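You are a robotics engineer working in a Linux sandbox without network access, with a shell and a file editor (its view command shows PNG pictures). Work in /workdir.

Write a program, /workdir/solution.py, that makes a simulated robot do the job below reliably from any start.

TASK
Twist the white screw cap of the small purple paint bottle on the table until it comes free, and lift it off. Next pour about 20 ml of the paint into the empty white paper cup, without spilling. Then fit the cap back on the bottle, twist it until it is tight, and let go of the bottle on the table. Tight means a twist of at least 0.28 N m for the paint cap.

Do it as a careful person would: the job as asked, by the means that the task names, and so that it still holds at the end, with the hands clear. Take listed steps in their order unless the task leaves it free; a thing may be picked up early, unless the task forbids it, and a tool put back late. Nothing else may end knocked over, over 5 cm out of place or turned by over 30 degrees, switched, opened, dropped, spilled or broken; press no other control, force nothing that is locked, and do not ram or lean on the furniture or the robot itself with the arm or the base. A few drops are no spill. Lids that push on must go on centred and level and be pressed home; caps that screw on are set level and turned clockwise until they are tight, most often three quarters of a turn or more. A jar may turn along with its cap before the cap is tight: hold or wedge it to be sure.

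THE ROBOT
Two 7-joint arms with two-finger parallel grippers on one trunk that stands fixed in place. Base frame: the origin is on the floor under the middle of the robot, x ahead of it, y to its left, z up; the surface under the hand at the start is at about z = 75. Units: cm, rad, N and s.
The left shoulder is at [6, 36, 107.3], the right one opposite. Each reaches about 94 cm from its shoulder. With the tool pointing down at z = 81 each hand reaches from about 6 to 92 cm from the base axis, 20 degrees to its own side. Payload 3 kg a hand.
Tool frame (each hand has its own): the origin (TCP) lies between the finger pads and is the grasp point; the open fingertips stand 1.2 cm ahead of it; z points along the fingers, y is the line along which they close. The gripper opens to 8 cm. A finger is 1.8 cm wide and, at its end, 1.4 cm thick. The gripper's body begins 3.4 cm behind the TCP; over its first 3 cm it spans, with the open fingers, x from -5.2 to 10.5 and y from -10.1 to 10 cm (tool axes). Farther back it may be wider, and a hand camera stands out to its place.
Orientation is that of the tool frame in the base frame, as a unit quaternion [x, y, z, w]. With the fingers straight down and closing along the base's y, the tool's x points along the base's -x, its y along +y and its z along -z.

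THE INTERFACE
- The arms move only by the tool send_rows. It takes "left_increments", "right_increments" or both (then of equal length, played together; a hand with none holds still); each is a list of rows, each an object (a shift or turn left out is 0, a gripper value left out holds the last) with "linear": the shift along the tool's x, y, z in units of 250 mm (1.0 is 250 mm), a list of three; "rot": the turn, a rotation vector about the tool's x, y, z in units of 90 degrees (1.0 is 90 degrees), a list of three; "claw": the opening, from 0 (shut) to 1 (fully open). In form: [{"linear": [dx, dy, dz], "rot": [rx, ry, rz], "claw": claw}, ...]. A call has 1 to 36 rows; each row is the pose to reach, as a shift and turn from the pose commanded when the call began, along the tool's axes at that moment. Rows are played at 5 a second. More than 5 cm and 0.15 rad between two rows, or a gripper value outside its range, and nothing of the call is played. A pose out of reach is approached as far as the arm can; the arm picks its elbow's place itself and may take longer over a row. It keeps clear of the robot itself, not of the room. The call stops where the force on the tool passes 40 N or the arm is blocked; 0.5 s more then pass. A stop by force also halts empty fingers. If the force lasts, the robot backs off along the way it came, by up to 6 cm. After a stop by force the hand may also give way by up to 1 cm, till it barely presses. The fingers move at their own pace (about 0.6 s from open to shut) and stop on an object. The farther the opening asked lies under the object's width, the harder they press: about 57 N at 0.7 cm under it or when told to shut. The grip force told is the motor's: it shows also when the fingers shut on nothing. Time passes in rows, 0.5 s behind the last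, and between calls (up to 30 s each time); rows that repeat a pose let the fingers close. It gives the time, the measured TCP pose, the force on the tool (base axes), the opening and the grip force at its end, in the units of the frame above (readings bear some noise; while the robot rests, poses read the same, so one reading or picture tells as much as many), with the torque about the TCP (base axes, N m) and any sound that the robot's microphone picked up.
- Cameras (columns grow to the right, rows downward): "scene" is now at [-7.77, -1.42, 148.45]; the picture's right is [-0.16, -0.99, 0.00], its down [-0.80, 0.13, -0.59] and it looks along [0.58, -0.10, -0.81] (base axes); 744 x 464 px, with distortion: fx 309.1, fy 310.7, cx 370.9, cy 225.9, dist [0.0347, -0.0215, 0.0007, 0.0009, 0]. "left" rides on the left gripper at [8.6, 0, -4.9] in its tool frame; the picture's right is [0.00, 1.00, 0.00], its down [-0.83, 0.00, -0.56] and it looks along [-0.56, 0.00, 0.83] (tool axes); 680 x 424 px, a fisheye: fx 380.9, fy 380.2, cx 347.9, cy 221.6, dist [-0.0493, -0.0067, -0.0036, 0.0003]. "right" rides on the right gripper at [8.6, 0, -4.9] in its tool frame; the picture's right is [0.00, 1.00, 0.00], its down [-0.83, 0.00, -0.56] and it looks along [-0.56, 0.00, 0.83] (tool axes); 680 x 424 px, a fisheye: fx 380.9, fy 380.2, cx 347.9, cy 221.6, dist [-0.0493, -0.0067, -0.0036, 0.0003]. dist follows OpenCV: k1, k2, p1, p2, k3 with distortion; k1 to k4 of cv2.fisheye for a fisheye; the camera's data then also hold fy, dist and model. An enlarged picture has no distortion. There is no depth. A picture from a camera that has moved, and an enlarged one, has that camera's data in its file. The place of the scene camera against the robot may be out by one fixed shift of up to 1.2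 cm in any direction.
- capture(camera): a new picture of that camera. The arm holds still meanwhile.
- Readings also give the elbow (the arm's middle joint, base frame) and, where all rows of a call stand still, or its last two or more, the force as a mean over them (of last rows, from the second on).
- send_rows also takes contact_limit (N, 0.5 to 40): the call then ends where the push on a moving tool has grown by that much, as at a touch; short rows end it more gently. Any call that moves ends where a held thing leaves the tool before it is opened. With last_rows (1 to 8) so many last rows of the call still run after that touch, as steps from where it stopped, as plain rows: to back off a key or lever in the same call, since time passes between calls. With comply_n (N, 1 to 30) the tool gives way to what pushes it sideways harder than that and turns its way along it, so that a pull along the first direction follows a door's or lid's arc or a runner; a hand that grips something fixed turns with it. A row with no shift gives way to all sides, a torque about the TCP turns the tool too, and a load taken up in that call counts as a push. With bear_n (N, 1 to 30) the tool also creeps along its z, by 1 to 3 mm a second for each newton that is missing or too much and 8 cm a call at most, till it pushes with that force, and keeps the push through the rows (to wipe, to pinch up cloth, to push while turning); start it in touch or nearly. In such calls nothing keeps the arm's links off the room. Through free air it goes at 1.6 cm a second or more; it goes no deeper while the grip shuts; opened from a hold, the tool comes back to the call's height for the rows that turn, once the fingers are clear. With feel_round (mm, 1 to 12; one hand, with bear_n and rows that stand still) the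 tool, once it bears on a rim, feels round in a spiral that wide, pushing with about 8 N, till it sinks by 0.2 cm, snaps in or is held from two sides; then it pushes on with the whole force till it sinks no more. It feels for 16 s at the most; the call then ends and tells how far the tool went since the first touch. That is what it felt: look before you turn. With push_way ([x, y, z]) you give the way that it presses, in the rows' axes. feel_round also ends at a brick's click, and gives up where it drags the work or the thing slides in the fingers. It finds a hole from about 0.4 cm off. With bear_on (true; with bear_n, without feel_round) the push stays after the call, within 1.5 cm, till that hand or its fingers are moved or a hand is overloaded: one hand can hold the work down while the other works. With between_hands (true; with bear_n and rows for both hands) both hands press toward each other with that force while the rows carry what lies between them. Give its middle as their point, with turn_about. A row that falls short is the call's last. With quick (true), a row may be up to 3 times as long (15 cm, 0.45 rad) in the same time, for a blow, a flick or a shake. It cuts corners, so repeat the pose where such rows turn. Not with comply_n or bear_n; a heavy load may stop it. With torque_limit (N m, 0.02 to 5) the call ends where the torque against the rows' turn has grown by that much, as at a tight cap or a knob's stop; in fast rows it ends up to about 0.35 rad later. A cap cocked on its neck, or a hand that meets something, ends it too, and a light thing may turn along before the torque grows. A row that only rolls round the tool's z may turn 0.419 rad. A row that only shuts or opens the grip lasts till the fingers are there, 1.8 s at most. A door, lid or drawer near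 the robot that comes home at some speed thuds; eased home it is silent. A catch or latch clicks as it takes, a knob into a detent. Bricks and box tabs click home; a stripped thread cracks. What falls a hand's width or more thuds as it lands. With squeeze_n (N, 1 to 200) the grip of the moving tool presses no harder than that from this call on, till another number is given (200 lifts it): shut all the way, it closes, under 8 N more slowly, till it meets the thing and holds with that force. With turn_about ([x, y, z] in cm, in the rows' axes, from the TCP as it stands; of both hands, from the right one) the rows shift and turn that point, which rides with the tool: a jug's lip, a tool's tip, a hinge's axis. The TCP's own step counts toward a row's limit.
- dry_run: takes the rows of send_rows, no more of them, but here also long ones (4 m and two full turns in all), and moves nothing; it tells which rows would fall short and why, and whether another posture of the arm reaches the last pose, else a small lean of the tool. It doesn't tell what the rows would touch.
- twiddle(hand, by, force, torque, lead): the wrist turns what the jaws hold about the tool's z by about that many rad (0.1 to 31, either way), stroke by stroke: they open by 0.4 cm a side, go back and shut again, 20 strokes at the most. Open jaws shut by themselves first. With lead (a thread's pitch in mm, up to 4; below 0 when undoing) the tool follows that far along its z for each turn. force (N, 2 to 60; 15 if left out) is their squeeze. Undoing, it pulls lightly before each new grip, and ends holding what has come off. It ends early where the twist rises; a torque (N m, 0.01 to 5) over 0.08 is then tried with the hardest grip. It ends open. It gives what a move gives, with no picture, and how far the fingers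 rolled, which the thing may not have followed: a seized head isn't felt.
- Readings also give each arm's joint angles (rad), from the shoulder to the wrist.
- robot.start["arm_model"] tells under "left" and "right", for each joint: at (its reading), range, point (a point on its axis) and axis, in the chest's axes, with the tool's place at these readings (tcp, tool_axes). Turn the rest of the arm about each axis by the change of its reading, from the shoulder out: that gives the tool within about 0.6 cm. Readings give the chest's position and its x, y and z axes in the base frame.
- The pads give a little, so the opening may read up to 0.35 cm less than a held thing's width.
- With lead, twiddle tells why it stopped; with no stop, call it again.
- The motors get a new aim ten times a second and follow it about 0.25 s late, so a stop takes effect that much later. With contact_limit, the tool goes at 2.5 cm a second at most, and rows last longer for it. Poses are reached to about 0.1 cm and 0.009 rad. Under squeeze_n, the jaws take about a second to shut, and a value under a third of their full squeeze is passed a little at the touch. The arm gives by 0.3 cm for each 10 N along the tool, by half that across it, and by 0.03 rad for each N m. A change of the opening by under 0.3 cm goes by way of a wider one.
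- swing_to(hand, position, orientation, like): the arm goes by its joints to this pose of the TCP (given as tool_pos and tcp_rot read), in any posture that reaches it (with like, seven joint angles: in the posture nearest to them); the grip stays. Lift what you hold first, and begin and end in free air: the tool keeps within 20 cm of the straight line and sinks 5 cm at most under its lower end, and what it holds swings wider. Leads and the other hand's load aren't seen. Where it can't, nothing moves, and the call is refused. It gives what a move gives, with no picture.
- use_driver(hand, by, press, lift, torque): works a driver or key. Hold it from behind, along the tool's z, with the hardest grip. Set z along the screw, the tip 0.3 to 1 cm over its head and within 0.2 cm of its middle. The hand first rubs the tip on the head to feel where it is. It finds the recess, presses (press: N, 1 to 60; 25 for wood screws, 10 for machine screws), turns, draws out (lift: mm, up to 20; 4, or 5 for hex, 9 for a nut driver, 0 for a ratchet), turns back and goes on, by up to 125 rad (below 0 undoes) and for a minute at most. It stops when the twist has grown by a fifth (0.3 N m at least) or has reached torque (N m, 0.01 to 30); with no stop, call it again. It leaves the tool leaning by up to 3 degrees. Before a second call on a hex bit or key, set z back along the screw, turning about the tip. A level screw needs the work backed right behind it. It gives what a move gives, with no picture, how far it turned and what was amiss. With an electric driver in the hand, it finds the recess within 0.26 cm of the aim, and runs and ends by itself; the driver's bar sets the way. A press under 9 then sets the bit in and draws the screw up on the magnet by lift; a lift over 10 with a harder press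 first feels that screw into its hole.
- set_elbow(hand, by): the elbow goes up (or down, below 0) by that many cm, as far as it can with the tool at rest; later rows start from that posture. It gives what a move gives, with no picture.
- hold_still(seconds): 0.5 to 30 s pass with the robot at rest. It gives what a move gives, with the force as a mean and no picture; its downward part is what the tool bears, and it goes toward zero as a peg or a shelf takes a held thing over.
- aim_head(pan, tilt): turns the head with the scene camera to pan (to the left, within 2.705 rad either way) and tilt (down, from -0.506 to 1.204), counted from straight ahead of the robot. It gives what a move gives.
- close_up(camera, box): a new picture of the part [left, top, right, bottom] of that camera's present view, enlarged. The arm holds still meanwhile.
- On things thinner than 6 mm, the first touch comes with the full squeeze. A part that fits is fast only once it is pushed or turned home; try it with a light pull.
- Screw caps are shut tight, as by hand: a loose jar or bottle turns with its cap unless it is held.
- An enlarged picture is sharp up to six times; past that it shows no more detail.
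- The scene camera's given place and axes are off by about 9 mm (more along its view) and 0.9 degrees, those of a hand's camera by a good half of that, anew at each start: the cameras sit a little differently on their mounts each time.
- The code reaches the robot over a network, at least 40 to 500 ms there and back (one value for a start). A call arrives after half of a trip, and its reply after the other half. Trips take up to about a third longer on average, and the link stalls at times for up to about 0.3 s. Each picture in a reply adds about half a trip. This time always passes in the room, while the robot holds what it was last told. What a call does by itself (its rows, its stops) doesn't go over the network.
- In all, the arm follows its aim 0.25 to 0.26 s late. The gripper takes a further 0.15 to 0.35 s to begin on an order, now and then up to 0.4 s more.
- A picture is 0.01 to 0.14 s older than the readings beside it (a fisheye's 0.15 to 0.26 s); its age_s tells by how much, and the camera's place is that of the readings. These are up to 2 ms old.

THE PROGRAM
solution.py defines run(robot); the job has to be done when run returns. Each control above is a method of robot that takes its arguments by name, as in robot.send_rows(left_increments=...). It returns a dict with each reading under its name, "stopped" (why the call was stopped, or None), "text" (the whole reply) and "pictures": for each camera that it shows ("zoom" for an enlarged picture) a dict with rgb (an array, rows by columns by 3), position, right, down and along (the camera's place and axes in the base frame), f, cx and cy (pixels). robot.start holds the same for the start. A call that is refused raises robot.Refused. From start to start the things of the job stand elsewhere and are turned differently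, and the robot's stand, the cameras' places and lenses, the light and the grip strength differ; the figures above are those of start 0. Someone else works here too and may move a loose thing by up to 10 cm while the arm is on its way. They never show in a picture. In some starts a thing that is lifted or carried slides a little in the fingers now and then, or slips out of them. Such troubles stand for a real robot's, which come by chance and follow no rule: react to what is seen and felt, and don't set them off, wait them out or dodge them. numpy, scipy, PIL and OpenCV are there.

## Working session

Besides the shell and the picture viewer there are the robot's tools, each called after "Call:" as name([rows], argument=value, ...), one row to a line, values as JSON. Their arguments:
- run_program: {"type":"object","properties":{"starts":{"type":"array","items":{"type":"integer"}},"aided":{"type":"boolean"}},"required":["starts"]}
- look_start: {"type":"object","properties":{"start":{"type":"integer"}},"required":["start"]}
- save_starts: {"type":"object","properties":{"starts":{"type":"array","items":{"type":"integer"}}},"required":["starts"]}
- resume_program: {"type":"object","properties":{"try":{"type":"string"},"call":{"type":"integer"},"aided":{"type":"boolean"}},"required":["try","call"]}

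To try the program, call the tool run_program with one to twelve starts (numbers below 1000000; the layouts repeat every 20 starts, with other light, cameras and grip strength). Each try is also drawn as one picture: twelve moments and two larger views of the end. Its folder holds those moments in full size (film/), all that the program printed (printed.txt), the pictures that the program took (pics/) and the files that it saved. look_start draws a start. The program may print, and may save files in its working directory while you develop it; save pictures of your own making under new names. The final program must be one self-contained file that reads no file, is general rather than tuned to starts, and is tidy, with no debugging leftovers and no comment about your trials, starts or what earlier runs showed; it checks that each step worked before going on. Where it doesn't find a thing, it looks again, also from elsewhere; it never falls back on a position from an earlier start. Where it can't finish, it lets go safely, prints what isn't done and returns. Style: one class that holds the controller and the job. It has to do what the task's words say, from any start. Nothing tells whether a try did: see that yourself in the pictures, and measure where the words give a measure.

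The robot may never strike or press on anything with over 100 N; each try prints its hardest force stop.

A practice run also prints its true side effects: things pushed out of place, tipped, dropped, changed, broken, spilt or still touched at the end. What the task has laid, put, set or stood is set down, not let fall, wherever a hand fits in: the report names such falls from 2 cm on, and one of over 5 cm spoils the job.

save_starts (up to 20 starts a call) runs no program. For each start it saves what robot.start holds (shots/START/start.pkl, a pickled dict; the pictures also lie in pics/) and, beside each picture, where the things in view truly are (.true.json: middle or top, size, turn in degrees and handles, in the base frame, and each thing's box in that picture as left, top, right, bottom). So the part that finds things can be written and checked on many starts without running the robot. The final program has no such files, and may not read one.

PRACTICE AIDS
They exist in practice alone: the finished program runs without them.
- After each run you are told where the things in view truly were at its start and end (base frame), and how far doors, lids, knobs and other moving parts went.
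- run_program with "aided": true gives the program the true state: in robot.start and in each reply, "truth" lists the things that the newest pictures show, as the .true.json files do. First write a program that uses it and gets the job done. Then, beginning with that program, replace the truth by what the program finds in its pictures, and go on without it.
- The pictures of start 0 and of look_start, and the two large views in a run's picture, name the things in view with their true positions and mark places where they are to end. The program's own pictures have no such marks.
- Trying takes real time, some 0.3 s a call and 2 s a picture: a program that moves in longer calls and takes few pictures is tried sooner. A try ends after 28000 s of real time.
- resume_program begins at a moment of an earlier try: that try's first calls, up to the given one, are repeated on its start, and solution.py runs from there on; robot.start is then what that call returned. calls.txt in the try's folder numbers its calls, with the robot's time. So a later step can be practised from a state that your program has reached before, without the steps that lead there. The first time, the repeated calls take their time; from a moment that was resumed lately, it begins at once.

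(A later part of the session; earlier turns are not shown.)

Call:
run_program(starts=[12,14,18,22,27,33,36,37,44,46])

```text
start 12: the program ran to its end; ended at 278 s after 113 calls; force stops 0; side effects: none; picture: runs/014_start12/film.png
truly, at the start (base frame, cm): paint bottle middle [64.1, 6.1, 79.4], turned -171.0 degrees; paper cup middle [82.0, 2.5, 78.8], turned -156.0 degrees; lamp head middle [91.0, -12.5, 120.6], turned to 0.0 degrees (shut -40.0, open 40.0); sifting flap middle [77.3, -35.0, 84.7], turned to -0.0 degrees (shut 0.0, open 100.0); pouring flap middle [77.7, -37.5, 84.7], turned to -0.0 degrees (shut 0.0, open 100.0); paint cap middle [64.1, 6.1, 83.4], turned -171.0 degrees; glitter shaker middle [77.5, -36.2, 79.7], turned -82.0 degrees; sifting flap middle [82.7, -43.3, 84.7], turned to -0.0 degrees (shut 0.0, open 100.0); craft stick middle [63.5, -37.0, 75.1], turned -78.0 degrees; fabric blossom middle [66.9, 30.4, 75.6], turned -90.0 degrees; fabric blossom middle [66.8, 23.8, 75.6], turned -65.0 degrees; pouring flap middle [82.3, -45.8, 84.7], turned to -0.0 degrees (shut 0.0, open 100.0); paper cup middle [70.0, -46.5, 78.6], turned -90.0 degrees; paper plate middle [70.0, 27.2, 75.8], turned -90.0 degrees; fabric blossom middle [73.2, 30.3, 75.6], turned -40.0 degrees
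truly, at the end (base frame, cm): paint bottle middle [55.1, 0.0, 79.4], turned -165.0 degrees; paper cup middle [82.0, 2.5, 78.8], turned -156.0 degrees; craft stick middle [63.5, -37.0, 75.1], turned -78.0 degrees; paper cup middle [70.0, -46.5, 78.6], turned -90.0 degrees; fabric blossom middle [66.9, 30.4, 75.6], turned -90.0 degrees; pouring flap middle [77.7, -37.5, 84.7], turned to -0.0 degrees (shut 0.0, open 100.0); sifting flap middle [77.3, -35.0, 84.7], turned to -0.0 degrees (shut 0.0, open 100.0); fabric blossom middle [66.8, 23.8, 75.6], turned -65.0 degrees; paper plate middle [70.0, 27.2, 75.8], turned -90.0 degrees; glitter shaker middle [77.5, -36.2, 79.7], turned -82.0 degrees; supply drawer middle [55.9, -51.0, 66.1], slid to 0.0 (shut 0.0, open 31.0); fabric blossom middle [73.2, 30.3, 75.6], turned -40.0 degrees; pouring flap middle [82.3, -45.8, 84.7], turned to -0.0 degrees (shut 0.0, open 100.0); kitchen scale tare button middle [62.9, 68.7, 76.9], slid to -0.0 (shut 0.0, open 0.2); sifting flap middle [82.7, -43.3, 84.7], turned to -0.0 degrees (shut 0.0, open 100.0)
truly, parts that move: lamp head turns from -40 (shut) to 40 (open) degrees: 0 at the start, 0 to 0 on the way, 0 at the end; sifting flap turns from 0 (shut) to 100 (open) degrees: -0 at the start, -0 to -0 on the way, -0 at the end; pouring flap turns from 0 (shut) to 100 (open) degrees: -0 at the start, -0 to -0 on the way, -0 at the end; sifting flap turns from 0 (shut) to 100 (open) degrees: -0 at the start, -0 to -0 on the way, -0 at the end; pouring flap turns from 0 (shut) to 100 (open) degrees: -0 at the start, -0 to -0 on the way, -0 at the end; supply drawer slides from 0 (shut) to 310 (open) mm: 0 at the start, 0 to 0 on the way, 0 at the end; kitchen scale tare button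 slides from 0 (shut) to 2 (open) mm: -0 at the start, -0 to -0 on the way, -0 at the end; tool drawer slides from 0 (shut) to 310 (open) mm: 0 at the start, 0 to 0 on the way, 0 at the end
Poured 20.3 ml.
The cap is tight: 0.44 N m after 253 degrees.
The job is done.

start 14: the program ran to its end; ended at 251 s after 113 calls; force stops 0; side effects: none; picture: runs/014_start14/film.png
truly, at the start (base frame, cm): paint bottle middle [58.8, -4.7, 79.4], turned 136.0 degrees; paper cup middle [84.1, 0.1, 78.8], turned -147.0 degrees; sifting flap middle [77.3, -30.0, 84.7], turned to -0.0 degrees (shut 0.0, open 100.0); pouring flap middle [77.7, -32.5, 84.7], turned to -0.0 degrees (shut 0.0, open 100.0); fabric blossom middle [66.8, 28.8, 75.6], turned -65.0 degrees; fabric blossom middle [66.9, 35.4, 75.6], turned -90.0 degrees; paper plate middle [70.0, 32.2, 75.8], turned -90.0 degrees; sifting flap middle [82.7, -38.3, 84.7], turned to -0.0 degrees (shut 0.0, open 100.0); fabric blossom middle [73.3, 28.9, 75.6], turned -15.0 degrees; pouring flap middle [82.3, -40.8, 84.7], turned to -0.0 degrees (shut 0.0, open 100.0); glitter shaker middle [77.5, -31.2, 79.7], turned -82.0 degrees; paper cup middle [70.0, -41.5, 78.6], turned -90.0 degrees; paint cap middle [58.8, -4.7, 83.4], turned 136.0 degrees; craft stick middle [63.5, -32.0, 75.1], turned -78.0 degrees; fabric blossom middle [73.2, 35.3, 75.6], turned -40.0 degrees; lamp head middle [91.0, -7.5, 120.6], turned to 0.0 degrees (shut -40.0, open 40.0)
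truly, at the end (base frame, cm): paint bottle middle [51.9, 0.0, 79.4], turned 126.0 degrees; paper cup middle [84.1, 0.1, 78.8], turned -147.0 degrees; craft stick middle [63.5, -32.0, 75.1], turned -78.0 degrees; paper cup middle [70.0, -41.5, 78.6], turned -90.0 degrees; fabric blossom middle [66.9, 35.4, 75.6], turned -90.0 degrees; fabric blossom middle [66.8, 28.8, 75.6], turned -65.0 degrees; pouring flap middle [77.7, -32.5, 84.7], turned to -0.0 degrees (shut 0.0, open 100.0); paper plate middle [70.0, 32.2, 75.8], turned -90.0 degrees; sifting flap middle [77.3, -30.0, 84.7], turned to -0.0 degrees (shut 0.0, open 100.0); supply drawer middle [55.9, -46.0, 66.1], slid to 0.0 (shut 0.0, open 31.0); fabric blossom middle [73.2, 35.3, 75.6], turned -40.0 degrees; pouring flap middle [82.3, -40.8, 84.7], turned to -0.0 degrees (shut 0.0, open 100.0); glitter shaker middle [77.5, -31.2, 79.7], turned -82.0 degrees; fabric blossom middle [73.3, 28.9, 75.6], turned -15.0 degrees; sifting flap middle [82.7, -38.3, 84.7], turned to -0.0 degrees (shut 0.0, open 100.0); tool drawer middle [56.0, 26.0, 66.1], slid to 0.0 (shut 0.0, open 31.0)
truly, parts that move: sifting flap turns from 0 (shut) to 100 (open) degrees: -0 at the start, -0 to -0 on the way, -0 at the end; pouring flap turns from 0 (shut) to 100 (open) degrees: -0 at the start, -0 to -0 on the way, -0 at the end; sifting flap turns from 0 (shut) to 100 (open) degrees: -0 at the start, -0 to -0 on the way, -0 at the end; pouring flap turns from 0 (shut) to 100 (open) degrees: -0 at the start, -0 to -0 on the way, -0 at the end; lamp head turns from -40 (shut) to 40 (open) degrees: 0 at the start, 0 to 0 on the way, 0 at the end; tool drawer slides from 0 (shut) to 310 (open) mm: 0 at the start, 0 to 0 on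 the way, 0 at the end; sifting flap turns from 0 (shut) to 100 (open) degrees: -0 at the start, -0 to -0 on the way, -0 at the end; supply drawer slides from 0 (shut) to 310 (open) mm: 0 at the start, 0 to 0 on the way, 0 at the end
Poured 20.2 ml.
The cap is tight: 0.44 N m after 254 degrees.
The job is done.

start 18: the program ran to its end; ended at 245 s after 116 calls; force stops 0; side effects: none; picture: runs/014_start18/film.png
truly, at the start (base frame, cm): paint bottle middle [58.5, 15.2, 79.4], turned -123.0 degrees; paper cup middle [71.5, 5.4, 78.8], turned -89.0 degrees; paint cap middle [58.5, 15.2, 83.4], turned -123.0 degrees; fabric blossom middle [61.8, 28.8, 75.6], turned -65.0 degrees; fabric blossom middle [61.9, 35.4, 75.6], turned -90.0 degrees; paper plate middle [65.0, 32.2, 75.8], turned -90.0 degrees; fabric blossom middle [68.3, 28.9, 75.6], turned -15.0 degrees; fabric blossom middle [68.2, 35.3, 75.6], turned -40.0 degrees
truly, at the end (base frame, cm): paint bottle middle [51.5, 0.0, 79.4], turned -128.0 degrees; paper cup middle [71.5, 5.4, 78.8], turned -89.0 degrees; paper cup middle [65.0, -41.5, 78.6], turned -90.0 degrees; fabric blossom middle [61.9, 35.4, 75.6], turned -90.0 degrees; craft stick middle [58.5, -32.0, 75.1], turned -78.0 degrees; pouring flap middle [72.7, -32.4, 84.7], turned to -0.0 degrees (shut 0.0, open 100.0); fabric blossom middle [61.8, 28.8, 75.6], turned -65.0 degrees; sifting flap middle [72.3, -30.0, 84.7], turned to -0.0 degrees (shut 0.0, open 100.0); paper plate middle [65.0, 32.2, 75.8], turned -90.0 degrees; fabric blossom middle [68.2, 35.3, 75.6], turned -40.0 degrees; pouring flap middle [77.3, -40.7, 84.7], turned to -0.0 degrees (shut 0.0, open 100.0); sifting flap middle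 [77.7, -38.3, 84.7], turned to -0.0 degrees (shut 0.0, open 100.0); glitter shaker middle [72.5, -31.2, 79.7], turned -82.0 degrees; fabric blossom middle [68.3, 28.9, 75.6], turned -15.0 degrees; glitter shaker middle [77.5, -39.5, 79.7], turned -100.0 degrees; sifting flap middle [82.2, -46.3, 84.7], turned to -0.0 degrees (shut 0.0, open 100.0)
truly, parts that move: pouring flap turns from 0 (shut) to 100 (open) degrees: -0 at the start, -0 to -0 on the way, -0 at the end; sifting flap turns from 0 (shut) to 100 (open) degrees: -0 at the start, -0 to -0 on the way, -0 at the end; pouring flap turns from 0 (shut) to 100 (open) degrees: -0 at the start, -0 to -0 on the way, -0 at the end; sifting flap turns from 0 (shut) to 100 (open) degrees: -0 at the start, -0 to -0 on the way, -0 at the end; lamp head turns from -40 (shut) to 40 (open) degrees: 0 at the start, 0 to 0 on the way, 0 at the end; lamp button slides from 0 (shut) to 3 (open) mm: -0 at the start, -0 to -0 on the way, -0 at the end; kitchen scale tare button slides from 0 (shut) to 2 (open) mm: -0 at the start, -0 to -0 on the way, -0 at the end; sifting flap turns from 0 (shut) to 100 (open) degrees: -0 at the start, -0 to -0 on the way, -0 at the end
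Poured 20.3 ml.
The cap is tight: 0.47 N m after 255 degrees.
The job is done.

start 22: the program ran to its end; ended at 228 s after 115 calls; force stops 0; side effects: none; picture: runs/014_start22/film.png
truly, at the start (base frame, cm): paint bottle middle [64.9, 4.7, 79.4], turned 59.0 degrees; paper cup middle [78.1, 11.2, 78.8], turned 171.0 degrees; sifting flap middle [77.3, -25.0, 84.7], turned to -0.0 degrees (shut 0.0, open 100.0); pouring flap middle [77.7, -27.4, 84.7], turned to -0.0 degrees (shut 0.0, open 100.0); lamp head middle [91.1, -2.5, 120.6], turned to 0.0 degrees (shut -40.0, open 40.0); glitter shaker middle [77.5, -26.2, 79.7], turned -82.0 degrees; sifting flap middle [82.7, -33.3, 84.7], turned to -0.0 degrees (shut 0.0, open 100.0); paint cap middle [64.9, 4.7, 83.4], turned 59.0 degrees; pouring flap middle [82.3, -35.7, 84.7], turned to -0.0 degrees (shut 0.0, open 100.0); craft stick middle [63.5, -27.0, 75.1], turned -78.0 degrees; paper cup middle [70.0, -36.5, 78.6], turned -90.0 degrees; glitter shaker middle [82.5, -34.5, 79.7], turned -100.0 degrees; fabric blossom middle [66.8, 33.8, 75.6], turned -65.0 degrees; sifting flap middle [87.2, -41.3, 84.7], turned to -0.0 degrees (shut 0.0, open 100.0); paper plate middle [70.0, 37.2, 75.8], turned -90.0 degrees; fabric blossom middle [66.9, 40.4, 75.6], turned -90.0 degrees
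truly, at the end (base frame, cm): paint bottle middle [54.8, 0.1, 79.4], turned 54.0 degrees; paper cup middle [78.1, 11.2, 78.8], turned 171.0 degrees; fabric blossom middle [66.9, 40.4, 75.6], turned -90.0 degrees; paper cup middle [70.0, -36.5, 78.6], turned -90.0 degrees; fabric blossom middle [66.8, 33.8, 75.6], turned -65.0 degrees; craft stick middle [63.5, -27.0, 75.1], turned -78.0 degrees; paper plate middle [70.0, 37.2, 75.8], turned -90.0 degrees; fabric blossom middle [73.2, 40.3, 75.6], turned -40.0 degrees; supply drawer middle [56.0, -41.0, 66.1], slid to 0.0 (shut 0.0, open 31.0); pouring flap middle [77.7, -27.4, 84.7], turned to -0.0 degrees (shut 0.0, open 100.0); sifting flap middle [77.3, -25.0, 84.7], turned to -0.0 degrees (shut 0.0, open 100.0); fabric blossom middle [73.3, 33.9, 75.6], turned -15.0 degrees; tool drawer middle [56.0, 31.0, 66.1], slid to 0.0 (shut 0.0, open 31.0); pouring flap middle [82.3, -35.7, 84.7], turned to -0.0 degrees (shut 0.0, open 100.0); sifting flap middle [82.7, -33.3, 84.7], turned to -0.0 degrees (shut 0.0, open 100.0); glitter shaker middle [77.5, -26.2, 79.7], turned -82.0 degrees
truly, parts that move: sifting flap turns from 0 (shut) to 100 (open) degrees: -0 at the start, -0 to -0 on the way, -0 at the end; pouring flap turns from 0 (shut) to 100 (open) degrees: -0 at the start, -0 to -0 on the way, -0 at the end; lamp head turns from -40 (shut) to 40 (open) degrees: 0 at the start, 0 to 0 on the way, 0 at the end; sifting flap turns from 0 (shut) to 100 (open) degrees: -0 at the start, -0 to -0 on the way, -0 at the end; pouring flap turns from 0 (shut) to 100 (open) degrees: -0 at the start, -0 to -0 on the way, -0 at the end; sifting flap turns from 0 (shut) to 100 (open) degrees: -0 at the start, -0 to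 -0 on the way, -0 at the end; supply drawer slides from 0 (shut) to 310 (open) mm: 0 at the start, 0 to 0 on the way, 0 at the end; tool drawer slides from 0 (shut) to 310 (open) mm: 0 at the start, 0 to 0 on the way, 0 at the end
Poured 21.7 ml.
The cap is tight: 0.44 N m after 254 degrees.
The job is done.

start 27: the program ran to its end; ended at 232 s after 116 calls; force stops 0; side effects: none; picture: runs/014_start27/film.png
truly, at the start (base frame, cm): paint bottle middle [57.6, -10.1, 79.4], turned 27.0 degrees; paper cup middle [76.6, -9.7, 78.8], turned 2.0 degrees; paint cap middle [57.6, -10.1, 83.4], turned 27.0 degrees; sifting flap middle [72.3, -25.0, 84.7], turned to -0.0 degrees (shut 0.0, open 100.0); pouring flap middle [72.7, -27.4, 84.7], turned to -0.0 degrees (shut 0.0, open 100.0); craft stick middle [58.5, -27.0, 75.1], turned -78.0 degrees; paper cup middle [65.0, -36.5, 78.6], turned -90.0 degrees; glitter shaker middle [72.5, -26.2, 79.7], turned -82.0 degrees; lamp head middle [86.0, -2.5, 120.6], turned to 0.0 degrees (shut -40.0, open 40.0); sifting flap middle [77.7, -33.3, 84.7], turned to -0.0 degrees (shut 0.0, open 100.0); pouring flap middle [77.3, -35.7, 84.7], turned to -0.0 degrees (shut 0.0, open 100.0); glitter shaker middle [77.5, -34.5, 79.7], turned -100.0 degrees; sifting flap middle [82.2, -41.3, 84.7], turned to -0.0 degrees (shut 0.0, open 100.0); pouring flap middle [82.8, -43.7, 84.7], turned to -0.0 degrees (shut 0.0, open 100.0); fabric blossom middle [61.8, 33.8, 75.6], turned -65.0 degrees
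truly, at the end (base frame, cm): paint bottle middle [50.8, 0.1, 79.4], turned 25.0 degrees; paper cup middle [76.6, -9.7, 78.8], turned 2.0 degrees; paper cup middle [65.0, -36.5, 78.6], turned -90.0 degrees; fabric blossom middle [61.9, 40.4, 75.6], turned -90.0 degrees; fabric blossom middle [61.8, 33.8, 75.6], turned -65.0 degrees; paper plate middle [65.0, 37.2, 75.8], turned -90.0 degrees; craft stick middle [58.5, -27.0, 75.1], turned -78.0 degrees; pouring flap middle [72.7, -27.4, 84.7], turned to -0.0 degrees (shut 0.0, open 100.0); fabric blossom middle [68.2, 40.3, 75.6], turned -40.0 degrees; sifting flap middle [72.3, -25.0, 84.7], turned to -0.0 degrees (shut 0.0, open 100.0); fabric blossom middle [68.3, 33.9, 75.6], turned -15.0 degrees; pouring flap middle [77.3, -35.7, 84.7], turned to -0.0 degrees (shut 0.0, open 100.0); sifting flap middle [77.7, -33.3, 84.7], turned to -0.0 degrees (shut 0.0, open 100.0); glitter shaker middle [72.5, -26.2, 79.7], turned -82.0 degrees; glitter shaker middle [77.5, -34.5, 79.7], turned -100.0 degrees; sifting flap middle [82.2, -41.3, 84.7], turned to -0.0 degrees (shut 0.0, open 100.0)
truly, parts that move: sifting flap turns from 0 (shut) to 100 (open) degrees: -0 at the start, -0 to -0 on the way, -0 at the end; pouring flap turns from 0 (shut) to 100 (open) degrees: -0 at the start, -0 to -0 on the way, -0 at the end; lamp head turns from -40 (shut) to 40 (open) degrees: 0 at the start, 0 to 0 on the way, 0 at the end; sifting flap turns from 0 (shut) to 100 (open) degrees: -0 at the start, -0 to -0 on the way, -0 at the end; pouring flap turns from 0 (shut) to 100 (open) degrees: -0 at the start, -0 to -0 on the way, -0 at the end; sifting flap turns from 0 (shut) to 100 (open) degrees: -0 at the start, -0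 to -0 on the way, -0 at the end; pouring flap turns from 0 (shut) to 100 (open) degrees: -0 at the start, -0 to -0 on the way, -0 at the end; sifting flap turns from 0 (shut) to 100 (open) degrees: -0 at the start, -0 to -0 on the way, -0 at the end
Poured 23.0 ml.
The cap is tight: 0.47 N m after 254 degrees.
The job is done.

start 33: the program ran to its end; ended at 274 s after 117 calls; force stops 0; side effects: none; picture: runs/014_start33/film.png
truly, at the start (base frame, cm): paint bottle middle [61.0, 0.2, 79.4], turned 98.0 degrees; paper cup middle [84.4, 13.6, 78.8], turned -86.0 degrees; paint cap middle [61.0, 0.2, 83.4], turned 98.0 degrees; fabric blossom middle [66.8, 33.8, 75.6], turned -65.0 degrees; paper plate middle [70.0, 37.2, 75.8], turned -90.0 degrees; fabric blossom middle [73.3, 33.9, 75.6], turned -15.0 degrees; sifting flap middle [77.3, -25.0, 84.7], turned to -0.0 degrees (shut 0.0, open 100.0); fabric blossom middle [66.9, 40.4, 75.6], turned -90.0 degrees; pouring flap middle [77.7, -27.4, 84.7], turned to -0.0 degrees (shut 0.0, open 100.0); lamp head middle [91.1, -2.5, 120.6], turned to 0.0 degrees (shut -40.0, open 40.0); craft stick middle [63.5, -27.0, 75.1], turned -78.0 degrees; fabric blossom middle [73.2, 40.3, 75.6], turned -40.0 degrees
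truly, at the end (base frame, cm): paint bottle middle [53.8, 0.1, 79.4], turned 90.0 degrees; paper cup middle [84.4, 13.6, 78.8], turned -86.0 degrees; fabric blossom middle [66.9, 40.4, 75.6], turned -90.0 degrees; paper cup middle [70.0, -36.5, 78.6], turned -90.0 degrees; fabric blossom middle [66.8, 33.8, 75.6], turned -65.0 degrees; craft stick middle [63.5, -27.0, 75.1], turned -78.0 degrees; paper plate middle [70.0, 37.2, 75.8], turned -90.0 degrees; fabric blossom middle [73.2, 40.3, 75.6], turned -40.0 degrees; supply drawer middle [56.0, -41.0, 66.1], slid to 0.0 (shut 0.0, open 31.0); pouring flap middle [77.7, -27.4, 84.7], turned to -0.0 degrees (shut 0.0, open 100.0); fabric blossom middle [73.3, 33.9, 75.6], turned -15.0 degrees; sifting flap middle [77.3, -25.0, 84.7], turned to -0.0 degrees (shut 0.0, open 100.0); tool drawer middle [56.0, 31.0, 66.1], slid to 0.0 (shut 0.0, open 31.0); pouring flap middle [82.3, -35.7, 84.7], turned to -0.0 degrees (shut 0.0, open 100.0); sifting flap middle [82.7, -33.3, 84.7], turned to -0.0 degrees (shut 0.0, open 100.0); glitter shaker middle [77.5, -26.2, 79.7], turned -82.0 degrees
truly, parts that move: sifting flap turns from 0 (shut) to 100 (open) degrees: -0 at the start, -0 to -0 on the way, -0 at the end; pouring flap turns from 0 (shut) to 100 (open) degrees: -0 at the start, -0 to -0 on the way, -0 at the end; lamp head turns from -40 (shut) to 40 (open) degrees: 0 at the start, 0 to 0 on the way, 0 at the end; pouring flap turns from 0 (shut) to 100 (open) degrees: -0 at the start, -0 to -0 on the way, -0 at the end; sifting flap turns from 0 (shut) to 100 (open) degrees: -0 at the start, -0 to -0 on the way, -0 at the end; pouring flap turns from 0 (shut) to 100 (open) degrees: -0 at the start, -0 to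 -0 on the way, -0 at the end; sifting flap turns from 0 (shut) to 100 (open) degrees: -0 at the start, -0 to -0 on the way, -0 at the end; tool drawer slides from 0 (shut) to 310 (open) mm: 0 at the start, 0 to 0 on the way, 0 at the end
Poured 20.3 ml.
The cap is tight: 0.45 N m after 253 degrees.
The job is done.

start 36: the program ran to its end; ended at 281 s after 139 calls; force stops 0; side effects: none; picture: runs/014_start36/film.png
truly, at the start (base frame, cm): paint bottle middle [64.5, -22.6, 79.4], turned -153.0 degrees; paper cup middle [83.6, -8.2, 78.8], turned 104.0 degrees; paint cap middle [64.5, -22.6, 83.4], turned -153.0 degrees
truly, at the end (base frame, cm): paint bottle middle [54.9, 0.0, 79.4], turned -130.0 degrees; paper cup middle [83.6, -8.2, 78.8], turned 104.0 degrees; paper cup middle [70.0, -41.5, 78.6], turned -90.0 degrees; craft stick middle [63.5, -32.0, 75.1], turned -78.0 degrees; fabric blossom middle [66.9, 35.4, 75.6], turned -90.0 degrees; fabric blossom middle [66.8, 28.8, 75.6], turned -65.0 degrees; pouring flap middle [77.7, -32.5, 84.7], turned to -0.0 degrees (shut 0.0, open 100.0); paper plate middle [70.0, 32.2, 75.8], turned -90.0 degrees; supply drawer middle [55.9, -46.0, 66.1], slid to 0.0 (shut 0.0, open 31.0); fabric blossom middle [73.2, 35.3, 75.6], turned -40.0 degrees; pouring flap middle [82.3, -40.8, 84.7], turned to -0.0 degrees (shut 0.0, open 100.0); glitter shaker middle [77.5, -31.2, 79.7], turned -82.0 degrees; fabric blossom middle [73.3, 28.9, 75.6], turned -15.0 degrees; tool drawer middle [56.0, 26.0, 66.1], slid to 0.0 (shut 0.0, open 31.0)
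truly, parts that move: supply drawer slides from 0 (shut) to 310 (open) mm: 0 at the start, 0 to 0 on the way, 0 at the end; pouring flap turns from 0 (shut) to 100 (open) degrees: -0 at the start, -0 to -0 on the way, -0 at the end; tool drawer slides from 0 (shut) to 310 (open) mm: 0 at the start, 0 to 0 on the way, 0 at the end; pouring flap turns from 0 (shut) to 100 (open) degrees: -0 at the start, -0 to -0 on the way, -0 at the end; sifting flap turns from 0 (shut) to 100 (open) degrees: -0 at the start, -0 to -0 on the way, -0 at the end; pouring flap turns from 0 (shut) to 100 (open) degrees: -0 at the start, -0 to -0 on the way, -0 at the end; sifting flap turns from 0 (shut) to 100 (open) degrees: -0 at the start, -0 to -0 on the way, -0 at the end; lamp head turns from -40 (shut) to 40 (open) degrees: 0 at the start, 0 to 0 on the way, 0 at the end
Setback: the right hand lost what it held.
Setback: the right hand did not get where it was sent (stopped in row 1 (right hand): the held thing left the tool; the commanded pose is now the measured one).
Poured 21.2 ml.
The cap is tight: 0.46 N m after 253 degrees.
The job is done.

start 37: the program ran to its end; ended at 434 s after 184 calls; force stops 1, the hardest at 40 N; side effects: none; picture: runs/014_start37/film.png
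truly, at the start (base frame, cm): paint bottle middle [55.1, 19.2, 79.4], turned 95.0 degrees; paper cup middle [81.1, 11.5, 78.8], turned 32.0 degrees; paint cap middle [55.1, 19.2, 83.4], turned 95.0 degrees; fabric blossom middle [61.8, 33.8, 75.6], turned -65.0 degrees; fabric blossom middle [61.9, 40.4, 75.6], turned -90.0 degrees; paper plate middle [65.0, 37.2, 75.8], turned -90.0 degrees; fabric blossom middle [68.3, 33.9, 75.6], turned -15.0 degrees; fabric blossom middle [68.2, 40.3, 75.6], turned -40.0 degrees; craft stick middle [58.5, -27.0, 75.1], turned -78.0 degrees; paper cup middle [80.5, 51.0, 78.6], turned -90.0 degrees; sifting flap middle [72.3, -25.0, 84.7], turned to -0.0 degrees (shut 0.0, open 100.0)
truly, at the end (base frame, cm): paint bottle middle [48.1, 0.2, 79.4], turned 88.0 degrees; paper cup middle [81.1, 11.5, 78.8], turned 32.0 degrees; fabric blossom middle [61.9, 40.4, 75.6], turned -90.0 degrees; paper cup middle [65.0, -36.5, 78.6], turned -90.0 degrees; fabric blossom middle [61.8, 33.8, 75.6], turned -65.0 degrees; paper plate middle [65.0, 37.2, 75.8], turned -90.0 degrees; craft stick middle [58.5, -27.0, 75.1], turned -78.0 degrees; pouring flap middle [72.7, -27.5, 84.7], turned to -0.0 degrees (shut 0.0, open 100.0); fabric blossom middle [68.2, 40.3, 75.6], turned -40.0 degrees; sifting flap middle [72.3, -25.0, 84.7], turned to -0.0 degrees (shut 0.0, open 100.0); fabric blossom middle [68.3, 33.9, 75.6], turned -15.0 degrees; pouring flap middle [77.3, -35.8, 84.7], turned to -0.0 degrees (shut 0.0, open 100.0); sifting flap middle [77.7, -33.3, 84.7], turned to -0.0 degrees (shut 0.0, open 100.0); glitter shaker middle [72.5, -26.2, 79.7], turned -82.0 degrees; glitter shaker middle [77.5, -34.5, 79.7], turned -100.0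 degrees; sifting flap middle [82.2, -41.3, 84.7], turned to -0.0 degrees (shut 0.0, open 100.0)
truly, parts that move: sifting flap turns from 0 (shut) to 100 (open) degrees: -0 at the start, -0 to -0 on the way, -0 at the end; pouring flap turns from 0 (shut) to 100 (open) degrees: -0 at the start, -0 to -0 on the way, -0 at the end; sifting flap turns from 0 (shut) to 100 (open) degrees: -0 at the start, -0 to -0 on the way, -0 at the end; pouring flap turns from 0 (shut) to 100 (open) degrees: -0 at the start, -0 to -0 on the way, -0 at the end; sifting flap turns from 0 (shut) to 100 (open) degrees: -0 at the start, -0 to -0 on the way, -0 at the end; lamp head turns from -40 (shut) to 40 (open) degrees: 0 at the start, 0 to 0 on the way, 0 at the end; lamp button slides from 0 (shut) to 3 (open) mm: -0 at the start, -0 to -0 on the way, -0 at the end; pouring flap turns from 0 (shut) to 100 (open) degrees: -0 at the start, -0 to -0 on the way, -0 at the end
Setback: the right hand lost what it held.
Poured 19.9 ml.
Setback: the cap has caught on the neck.
The cap is tight: 0.46 N m after 257 degrees.
The job is done.

start 44: the program ran to its end; ended at 247 s after 119 calls; force stops 0; side effects: none; picture: runs/014_start44/film.png
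truly, at the start (base frame, cm): paint bottle middle [56.8, 7.2, 79.4], turned 128.0 degrees; paper cup middle [73.0, -18.6, 78.8], turned -152.0 degrees; paint cap middle [56.8, 7.2, 83.4], turned 128.0 degrees; sifting flap middle [72.3, -35.0, 84.7], turned to -0.0 degrees (shut 0.0, open 100.0); pouring flap middle [72.7, -37.5, 84.7], turned to -0.0 degrees (shut 0.0, open 100.0); fabric blossom middle [61.8, 23.8, 75.6], turned -65.0 degrees; fabric blossom middle [61.9, 30.4, 75.6], turned -90.0 degrees; paper plate middle [65.0, 27.2, 75.8], turned -90.0 degrees; craft stick middle [58.5, -37.0, 75.1], turned -78.0 degrees; fabric blossom middle [68.2, 30.3, 75.6], turned -40.0 degrees; fabric blossom middle [68.3, 23.9, 75.6], turned -15.0 degrees; glitter shaker middle [72.5, -36.2, 79.7], turned -82.0 degrees; paper cup middle [65.0, -46.5, 78.6], turned -90.0 degrees; sifting flap middle [77.7, -43.3, 84.7], turned to -0.0 degrees (shut 0.0, open 100.0); lamp head middle [86.0, -12.5, 120.6], turned to 0.0 degrees (shut -40.0, open 40.0); pouring flap middle [77.3, -45.8, 84.7], turned to -0.0 degrees (shut 0.0, open 100.0)
truly, at the end (base frame, cm): paint bottle middle [50.0, -0.1, 79.4], turned 124.0 degrees; paper cup middle [73.0, -18.6, 78.8], turned -152.0 degrees; craft stick middle [58.5, -37.0, 75.1], turned -78.0 degrees; paper cup middle [65.0, -46.5, 78.6], turned -90.0 degrees; pouring flap middle [72.7, -37.5, 84.7], turned to -0.0 degrees (shut 0.0, open 100.0); sifting flap middle [72.3, -35.0, 84.7], turned to -0.0 degrees (shut 0.0, open 100.0); fabric blossom middle [61.9, 30.4, 75.6], turned -90.0 degrees; glitter shaker middle [72.5, -36.2, 79.7], turned -82.0 degrees; pouring flap middle [77.3, -45.8, 84.7], turned to -0.0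 degrees (shut 0.0, open 100.0); fabric blossom middle [61.8, 23.8, 75.6], turned -65.0 degrees; sifting flap middle [77.7, -43.3, 84.7], turned to -0.0 degrees (shut 0.0, open 100.0); paper plate middle [65.0, 27.2, 75.8], turned -90.0 degrees; fabric blossom middle [68.2, 30.3, 75.6], turned -40.0 degrees; kitchen scale tare button middle [57.9, 68.7, 76.9], slid to -0.0 (shut 0.0, open 0.2); glitter shaker middle [77.5, -44.5, 79.7], turned -100.0 degrees; fabric blossom middle [68.3, 23.9, 75.6], turned -15.0 degrees
truly, parts that move: sifting flap turns from 0 (shut) to 100 (open) degrees: -0 at the start, -0 to -0 on the way, -0 at the end; pouring flap turns from 0 (shut) to 100 (open) degrees: -0 at the start, -0 to -0 on the way, -0 at the end; sifting flap turns from 0 (shut) to 100 (open) degrees: -0 at the start, -0 to -0 on the way, -0 at the end; lamp head turns from -40 (shut) to 40 (open) degrees: 0 at the start, 0 to 0 on the way, 0 at the end; pouring flap turns from 0 (shut) to 100 (open) degrees: -0 at the start, -0 to -0 on the way, -0 at the end; kitchen scale tare button slides from 0 (shut) to 2 (open) mm: -0 at the start, -0 to -0 on the way, -0 at the end; lamp button slides from 0 (shut) to 3 (open) mm: -0 at the start, -0 to -0 on the way, -0 at the end; sifting flap turns from 0 (shut) to 100 (open) degrees: -0 at the start, -0 to -0 on the way, -0 at the end
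Poured 20.6 ml.
The cap is tight: 0.46 N m after 253 degrees.
The job is done.

start 46: the program ran to its end; ended at 313 s after 134 calls; force stops 0; side effects: none; picture: runs/014_start46/film.png
truly, at the start (base frame, cm): paint bottle middle [57.1, -19.5, 79.4], turned 16.0 degrees; paper cup middle [78.8, -10.0, 78.8], turned 55.0 degrees; lamp head middle [86.0, -7.5, 120.6], turned to 0.0 degrees (shut -40.0, open 40.0); paint cap middle [57.1, -19.5, 83.4], turned 16.0 degrees; craft mat middle [80.1, -2.4, 75.1], turned -90.0 degrees; frosted plastic sheet middle [82.6, -5.7, 75.2], turned -85.0 degrees; paper cup middle [65.0, -41.5, 78.6], turned -90.0 degrees; pouring flap middle [72.7, -32.4, 84.7], turned to -0.0 degrees (shut 0.0, open 100.0); fabric blossom middle [61.8, 28.8, 75.6], turned -65.0 degrees; sifting flap middle [72.3, -30.0, 84.7], turned to -0.0 degrees (shut 0.0, open 100.0); paper cup middle [87.6, -10.2, 78.8], turned -90.0 degrees; fabric blossom middle [68.3, 28.9, 75.6], turned -15.0 degrees; craft stick middle [58.5, -32.0, 75.1], turned -78.0 degrees; pouring flap middle [77.3, -40.7, 84.7], turned to -0.0 degrees (shut 0.0, open 100.0); paper plate middle [65.0, 32.2, 75.8], turned -90.0 degrees; sifting flap middle [77.7, -38.3, 84.7], turned to -0.0 degrees (shut 0.0, open 100.0)
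truly, at the end (base frame, cm): paint bottle middle [50.1, -0.1, 79.4], turned 25.0 degrees; paper cup middle [78.8, -10.0, 78.8], turned 55.0 degrees; paper cup middle [65.0, -41.5, 78.6], turned -90.0 degrees; craft stick middle [58.5, -32.0, 75.1], turned -78.0 degrees; fabric blossom middle [61.9, 35.4, 75.6], turned -90.0 degrees; pouring flap middle [72.7, -32.4, 84.7], turned to -0.0 degrees (shut 0.0, open 100.0); sifting flap middle [72.3, -30.0, 84.7], turned to -0.0 degrees (shut 0.0, open 100.0); fabric blossom middle [61.8, 28.8, 75.6], turned -65.0 degrees; paper plate middle [65.0, 32.2, 75.8], turned -90.0 degrees; pouring flap middle [77.3, -40.7, 84.7], turned to -0.0 degrees (shut 0.0, open 100.0); fabric blossom middle [68.2, 35.3, 75.6], turned -40.0 degrees; sifting flap middle [77.7, -38.3, 84.7], turned to -0.0 degrees (shut 0.0, open 100.0); glitter shaker middle [72.5, -31.2, 79.7], turned -82.0 degrees; fabric blossom middle [68.3, 28.9, 75.6], turned -15.0 degrees; glitter shaker middle [77.5, -39.5, 79.7], turned -100.0 degrees; sifting flap middle [82.2, -46.3, 84.7], turned to -0.0 degrees (shut 0.0, open 100.0)
truly, parts that move: lamp head turns from -40 (shut) to 40 (open) degrees: 0 at the start, 0 to 0 on the way, 0 at the end; pouring flap turns from 0 (shut) to 100 (open) degrees: -0 at the start, -0 to -0 on the way, -0 at the end; sifting flap turns from 0 (shut) to 100 (open) degrees: -0 at the start, -0 to -0 on the way, -0 at the end; pouring flap turns from 0 (shut) to 100 (open) degrees: -0 at the start, -0 to -0 on the way, -0 at the end; sifting flap turns from 0 (shut) to 100 (open) degrees: -0 at the start, -0 to -0 on the way, -0 at the end; sifting flap turns from 0 (shut) to 100 (open) degrees: -0 at the start,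 -0 to -0 on the way, -0 at the end; sifting flap turns from 0 (shut) to 100 (open) degrees: -0 at the start, -0 to -0 on the way, -0 at the end; pouring flap turns from 0 (shut) to 100 (open) degrees: -0 at the start, -0 to -0 on the way, -0 at the end
Poured 20.9 ml.
Setback: the right hand lost what it held.
The cap is tight: 0.47 N m after 254 degrees.
The job is done.
```

```bash
cd /workdir; cp dev/main.py dev/main_v3.py; r=014_start37; grep -n -i "stopped" runs/$r/log.txt | sed -E 's/ q \[[^]]*\]//' | cut -c1-230; echo; n=$(grep -m1 flip_cap runs/$r/log.txt | cut -d' ' -f1); awk -v a=$((n-5)) -v b=$((n+34)) '/^[0-9]/{n=$1} n>=a&&n<=b' runs/$r/log.txt | sed -E 's/ q \[[^]]*\]//; s/stopped in row/ROW/' | cut -c1-150
```

```text
55:32 82.0 lay_cap_down/set_down/move r [48.2, -17.98, 86.35] w 0.02 3.13 F [0.5, 0.5, -0.9] T 0.01 stopped in row 7 (right hand): the held thing left the tool; the commanded pose 
156:101 232.8 flip_cap/lower_cap/touch r [48.11, 0.17, 94.66] w 2.59 3.07 F [-0.3, 0.5, -0.5] T 0.0 stopped in row 12 (right hand): the force on the tool changed by as much as was 
166:111 257.6 fetch_cap/flip_cap/touch r [48.01, 0.03, 94.23] w 2.56 3.07 F [-1.1, 1.0, 0.6] T -0.03 stopped in row 4 (right hand): the force on the tool changed by as much as was a
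175:120 281.2 flip_cap/pull_cap/touch r [47.83, 0.23, 93.76] w 2.55 3.07 F [0.6, -0.1, -0.1] T 0.02 stopped in row 2 (right hand): the force on the tool changed by as much as was a
193:137 333.7 lay_cap_down/set_down/touch r [48.09, -17.89, 76.82] w 2.54 3.09 F [-0.5, -0.6, 0.2] T 0.01 stopped in row 9 (right hand): the force on the tool passed its limit at 40 N (t
228:161 379.6 seat_cap/lower_cap/touch r [47.72, 0.49, 95.01] w 2.55 3.11 F [0.2, -0.1, 1.2] T 0.03 stopped in row 10 (right hand): the force on the tool changed by as much as was 
230:162 386.5 close_bottle/seat_cap r [47.8, 0.22, 94.04] w 2.55 3.11 F [1.0, 0.4, 0.8] T -0.03 stopped in row 3 (right hand): it sank and bears again, or is held from two side
237:168 403.7 close_bottle/screw_on/roll r [47.81, 0.37, 92.94] w 2.57 3.11 F [0.5, 0.1, -1.2] T -0.21 stopped in row 11 (right hand): the torque grew by the amount asked; the command
247:178 419.9 stand_bottle/set_down/touch r [48.08, 0.09, 83.69] w 2.57 7.99 F [0.8, 0.3, 0.0] T -0.02 stopped in row 12 (right hand): the force on the tool changed by as much as was 

96 220.6 lower_cap/meet_at_station/move l [48.04, 0.3, 88.77] w 2.59 3.07 F [-0.4, -0.1, -0.2] T 0.0 
97 226.3 lower_cap/over_bottle/move r [47.89, 0.37, 97.28] w 2.59 3.07 F [0.0, 0.3, 0.6] T -0.03 
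98 226.3 PIC lower_cap []
   FIT check_slide paint cap [47.81  0.36 88.23] [-0.  0.  1.] d [-0.12  0.07 -0.05] 0.57  
99 228.4 lower_cap/over_bottle/move r [47.93, 0.42, 95.71] w 2.59 3.07 F [-0.2, 0.2, 0.1] T 0.02 
100 229.8 lower_cap/over_bottle/move r [48.01, 0.23, 95.62] w 2.59 3.07 F [-0.4, 0.3, -0.5] T -0.01 
101 232.8 flip_cap/lower_cap/touch r [48.11, 0.17, 94.66] w 2.59 3.07 F [-0.3, 0.5, -0.5] T 0.0 ROW 12 (right hand): the force on the tool changed by 
102 234.2 fetch_cap/flip_cap/release r [48.11, 0.17, 94.64] w 5.55 3.07 F [0.7, -0.2, 0.4] T 0.0 
103 236.5 flip_cap/shift/move r [48.07, -11.85, 97.58] w 5.55 3.07 F [0.6, -0.6, 0.1] T 0.0 
104 240.4 fetch_cap/flip_cap/move r [48.19, -11.9, 93.88] w 5.55 3.07 F [0.6, -0.3, -0.7] T 0.02 
105 242.6 fetch_cap/flip_cap/move r [47.98, 0.07, 94.01] w 5.55 3.07 F [0.1, -0.3, 0.6] T 0.0 
106 243.9 fetch_cap/flip_cap/move r [48.2, 0.08, 93.8] w 5.55 3.07 F [0.6, -0.3, 0.4] T 0.01 
107 245.8 fetch_cap/flip_cap/grip r [48.2, 0.08, 93.8] w 2.56 3.07 F [-0.6, 1.3, 0.5] T 0.01 
108 247.8 flip_cap/shift/move r [48.23, 0.12, 98.17] w 2.56 3.07 F [-0.3, -0.3, 1.2] T 0.03 
109 254.1 fetch_cap/flip_cap/move r [48.11, 0.04, 98.38] w 2.56 3.07 F [0.6, -0.4, -0.1] T -0.01 
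110 255.9 fetch_cap/flip_cap/move r [48.07, 0.04, 94.46] w 2.56 3.07 F [0.0, -0.2, 0.0] T 0.01 
111 257.6 fetch_cap/flip_cap/touch r [48.01, 0.03, 94.23] w 2.56 3.07 F [-1.1, 1.0, 0.6] T -0.03 ROW 4 (right hand): the force on the tool changed by 
112 258.9 fetch_cap/flip_cap/release r [48.02, 0.03, 94.22] w 5.54 3.07 F [0.2, 0.6, -0.1] T -0.01 
113 261.3 flip_cap/shift/move r [47.9, -11.91, 97.41] w 5.54 3.07 F [0.0, 0.7, 0.4] T 0.02 
114 266.1 flip_cap/park/move r [45.12, -42.02, 105.76] w 5.54 3.07 F [0.4, -0.6, 0.3] T 0.0 
115 267.2 flip_cap/grip_top/release r [45.12, -42.01, 105.76] w 4.75 3.07 F [-0.4, 0.7, 0.4] T 0.02 
116 275.2 grip_top/over_bottle/move r [48.2, 0.38, 96.52] w 4.75 3.07 F [-0.5, -0.6, -0.4] T 0.0 
117 276.9 grip_top/over_bottle/move r [48.07, 0.4, 93.57] w 4.75 3.07 F [-0.6, -0.4, 0.4] T -0.03 
118 278.3 grip_top/over_bottle/move r [47.83, 0.27, 93.66] w 4.75 3.07 F [0.2, 1.1, 0.1] T 0.0 
119 279.9 flip_cap/grip_top/grip r [47.87, 0.25, 93.67] w 2.55 3.07 F [3.2, -1.0, 0.1] T 0.01 
120 281.2 flip_cap/pull_cap/touch r [47.83, 0.23, 93.76] w 2.55 3.07 F [0.6, -0.1, -0.1] T 0.02 ROW 2 (right hand): the force on the tool changed by a
121 282.6 uncap/inspect_bottle/release r [47.82, 0.23, 93.75] w 5.6 3.07 F [0.2, 0.3, 1.0] T -0.01 
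122 284.4 rise/shift/move r [47.77, 0.24, 97.61] w 5.6 3.07 F [0.1, -0.2, 0.6] T 0.0 
123 290.0 inspect_bottle/over_bottle/move r [47.73, 0.18, 97.54] w 5.6 3.07 F [0.1, 0.3, 0.6] T -0.02 
124 290.0 PIC inspect_bottle []
125 294.4 inspect_bottle/over_bottle/move r [47.8, 0.26, 97.71] w 5.6 3.07 F [0.2, 0.4, -0.1] T -0.01 
126 294.4 PIC inspect_bottle []
   FIT inspect_bottle paint bottle [47.89  0.18 84.7 ] [-0.01  0.01  1.  ] d [ 0.02 -0.    0.04] 0.61  
127 296.3 unscrew/grip_top/release r [47.8, 0.26, 97.7] w 4.77 3.07 F [-1.0, -0.1, -0.6] T 0.0 
128 304.3 grip_top/over_bottle/move r [47.77, 0.27, 96.65] w 4.77 3.07 F [0.1, 0.4, 0.2] T 0.0 
129 305.3 grip_top/over_bottle/move r [47.78, 0.2, 96.77] w 4.77 3.07 F [-0.1, 0.5, -0.4] T 0.01 
130 306.9 grip_top/over_bottle/move r [47.78, 0.26, 93.82] w 4.77 3.07 F [-0.2, 0.3, 0.2] T 0.02 
131 308.8 unscrew/grip_top/grip r [47.77, 0.26, 93.84] w 2.56 3.07 F [3.1, -0.1, -0.3] T 0.0 
132 316.8 uncap/unscrew/roll r [47.93, 0.27, 93.94] w 2.56 3.09 F [-0.9, -1.0, -1.5] T -0.62 
133 321.2 uncap/unscrew/roll r [47.77, 0.26, 94.27] w 2.55 3.09 F [0.2, -0.2, 0.8] T -0.02 
134 324.4 unscrew/pull_cap/touch r [47.76, 0.31, 96.57] w 2.55 3.09 F [0.2, 0.0, -0.2] T 0.01 
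135 327.7 lay_cap_down/set_down/move r [47.99, -17.79, 96.66] w 2.54 3.09 F [-0.1, -0.3, 0.0] T 0.01 
```

```bash
cd /workdir; for s in 12 14 18 22 27 33 36 37 44 46; do echo -n "$s: "; grep -B1 VOL runs/014_start$s/log.txt | awk '/PIC/{t=$2; if(!t0)t0=t} /VOL/{printf "%.0fs/%.0f°/%s ", t-t0,$6,$2; f=$4} END{print "floor",f}'; done; grep -E -B2 -A3 "w 0\.|w 1\.|held thing" runs/014_start36/log.txt | grep -v FIT | sed -E 's/ q \[[^]]*\]//; s/ F \[.*T [-0-9.]+//' | cut -c1-150 | head -30
```

```text
12: 0s/60°/0.0 3s/77°/0.0 5s/81°/5.2 7s/84°/10.3 9s/84°/12.9 11s/85°/15.5 13s/86°/17.5 15s/86°/18.2 17s/87°/19.9 23s/59°/20.3 floor 0.32
14: 0s/60°/0.0 2s/78°/0.0 4s/82°/5.2 6s/84°/9.0 7s/85°/11.5 9s/85°/13.8 10s/86°/15.8 12s/87°/17.8 13s/87°/19.2 18s/60°/20.2 floor 0.26
18: 0s/60°/0.0 2s/79°/0.0 4s/82°/3.2 5s/85°/8.7 6s/86°/11.6 7s/86°/13.5 8s/87°/14.9 10s/87°/17.9 11s/88°/18.9 16s/60°/20.3 floor 0.34
22: 0s/60°/0.0 2s/78°/0.0 3s/82°/0.0 4s/86°/8.4 5s/86°/11.3 6s/87°/15.2 7s/87°/16.2 8s/88°/17.9 9s/89°/18.2 10s/89°/20.3 14s/60°/21.7 floor 0.34
27: 0s/60°/0.0 2s/78°/0.0 3s/82°/2.7 4s/85°/9.6 5s/85°/11.6 6s/86°/13.8 7s/87°/15.8 8s/87°/17.5 9s/88°/17.9 10s/89°/19.9 14s/60°/23.0 floor 0.3
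33: 0s/60°/0.0 3s/78°/0.0 4s/82°/7.7 6s/83°/9.3 7s/84°/11.0 9s/85°/13.6 10s/85°/15.2 12s/86°/15.9 13s/87°/17.9 15s/87°/19.3 20s/60°/20.3 floor 0.38
36: 0s/61°/0.0 2s/78°/0.0 3s/83°/5.7 4s/84°/9.3 5s/84°/10.9 6s/86°/13.5 8s/85°/13.5 9s/86°/15.5 10s/87°/18.2 11s/87°/18.2 12s/88°/20.2 17s/61°/21.2 floor 0.26
37: 0s/60°/0.0 2s/77°/0.0 4s/82°/4.7 5s/84°/9.9 7s/84°/11.2 8s/85°/13.2 10s/85°/15.8 11s/86°/17.5 13s/87°/18.9 18s/59°/19.9 floor 0.3
44: 0s/60°/0.0 2s/78°/0.0 3s/82°/4.3 4s/84°/9.0 5s/84°/10.3 6s/85°/12.2 7s/86°/13.5 8s/86°/15.5 10s/87°/17.9 11s/88°/17.9 12s/88°/19.6 16s/60°/20.6 floor 0.3
46: 0s/60°/0.0 3s/78°/0.0 5s/82°/6.1 7s/84°/9.6 8s/85°/12.5 10s/85°/15.5 12s/86°/17.2 14s/87°/17.9 16s/87°/19.9 21s/60°/20.9 floor 0.32
19 41.0 fetch_bottle/pick_up/move r [64.58, -22.66, 84.0] w 8.0 8.0 
20 42.6 fetch_bottle/pick_up/grip r [64.58, -22.66, 84.01] w 2.6 8.0 
21 44.3 pick_up/shift/move r [64.56, -22.66, 85.99] w 0.0 8.0 
22 45.1 rise/shift/move r [64.57, -22.67, 86.06] w 0.0 8.0 stopped in row 1 (right hand): the held thing left the tool; the commanded pose 
23 46.7 withdraw/release r [64.58, -22.68, 86.01] w 7.96 8.0 
24 48.5 rise/shift/move r [64.6, -22.75, 95.04] w 7.96 8.0 
25 52.2 withdraw/park/move r [44.96, -41.94, 105.97] w 7.96 8.0 
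```

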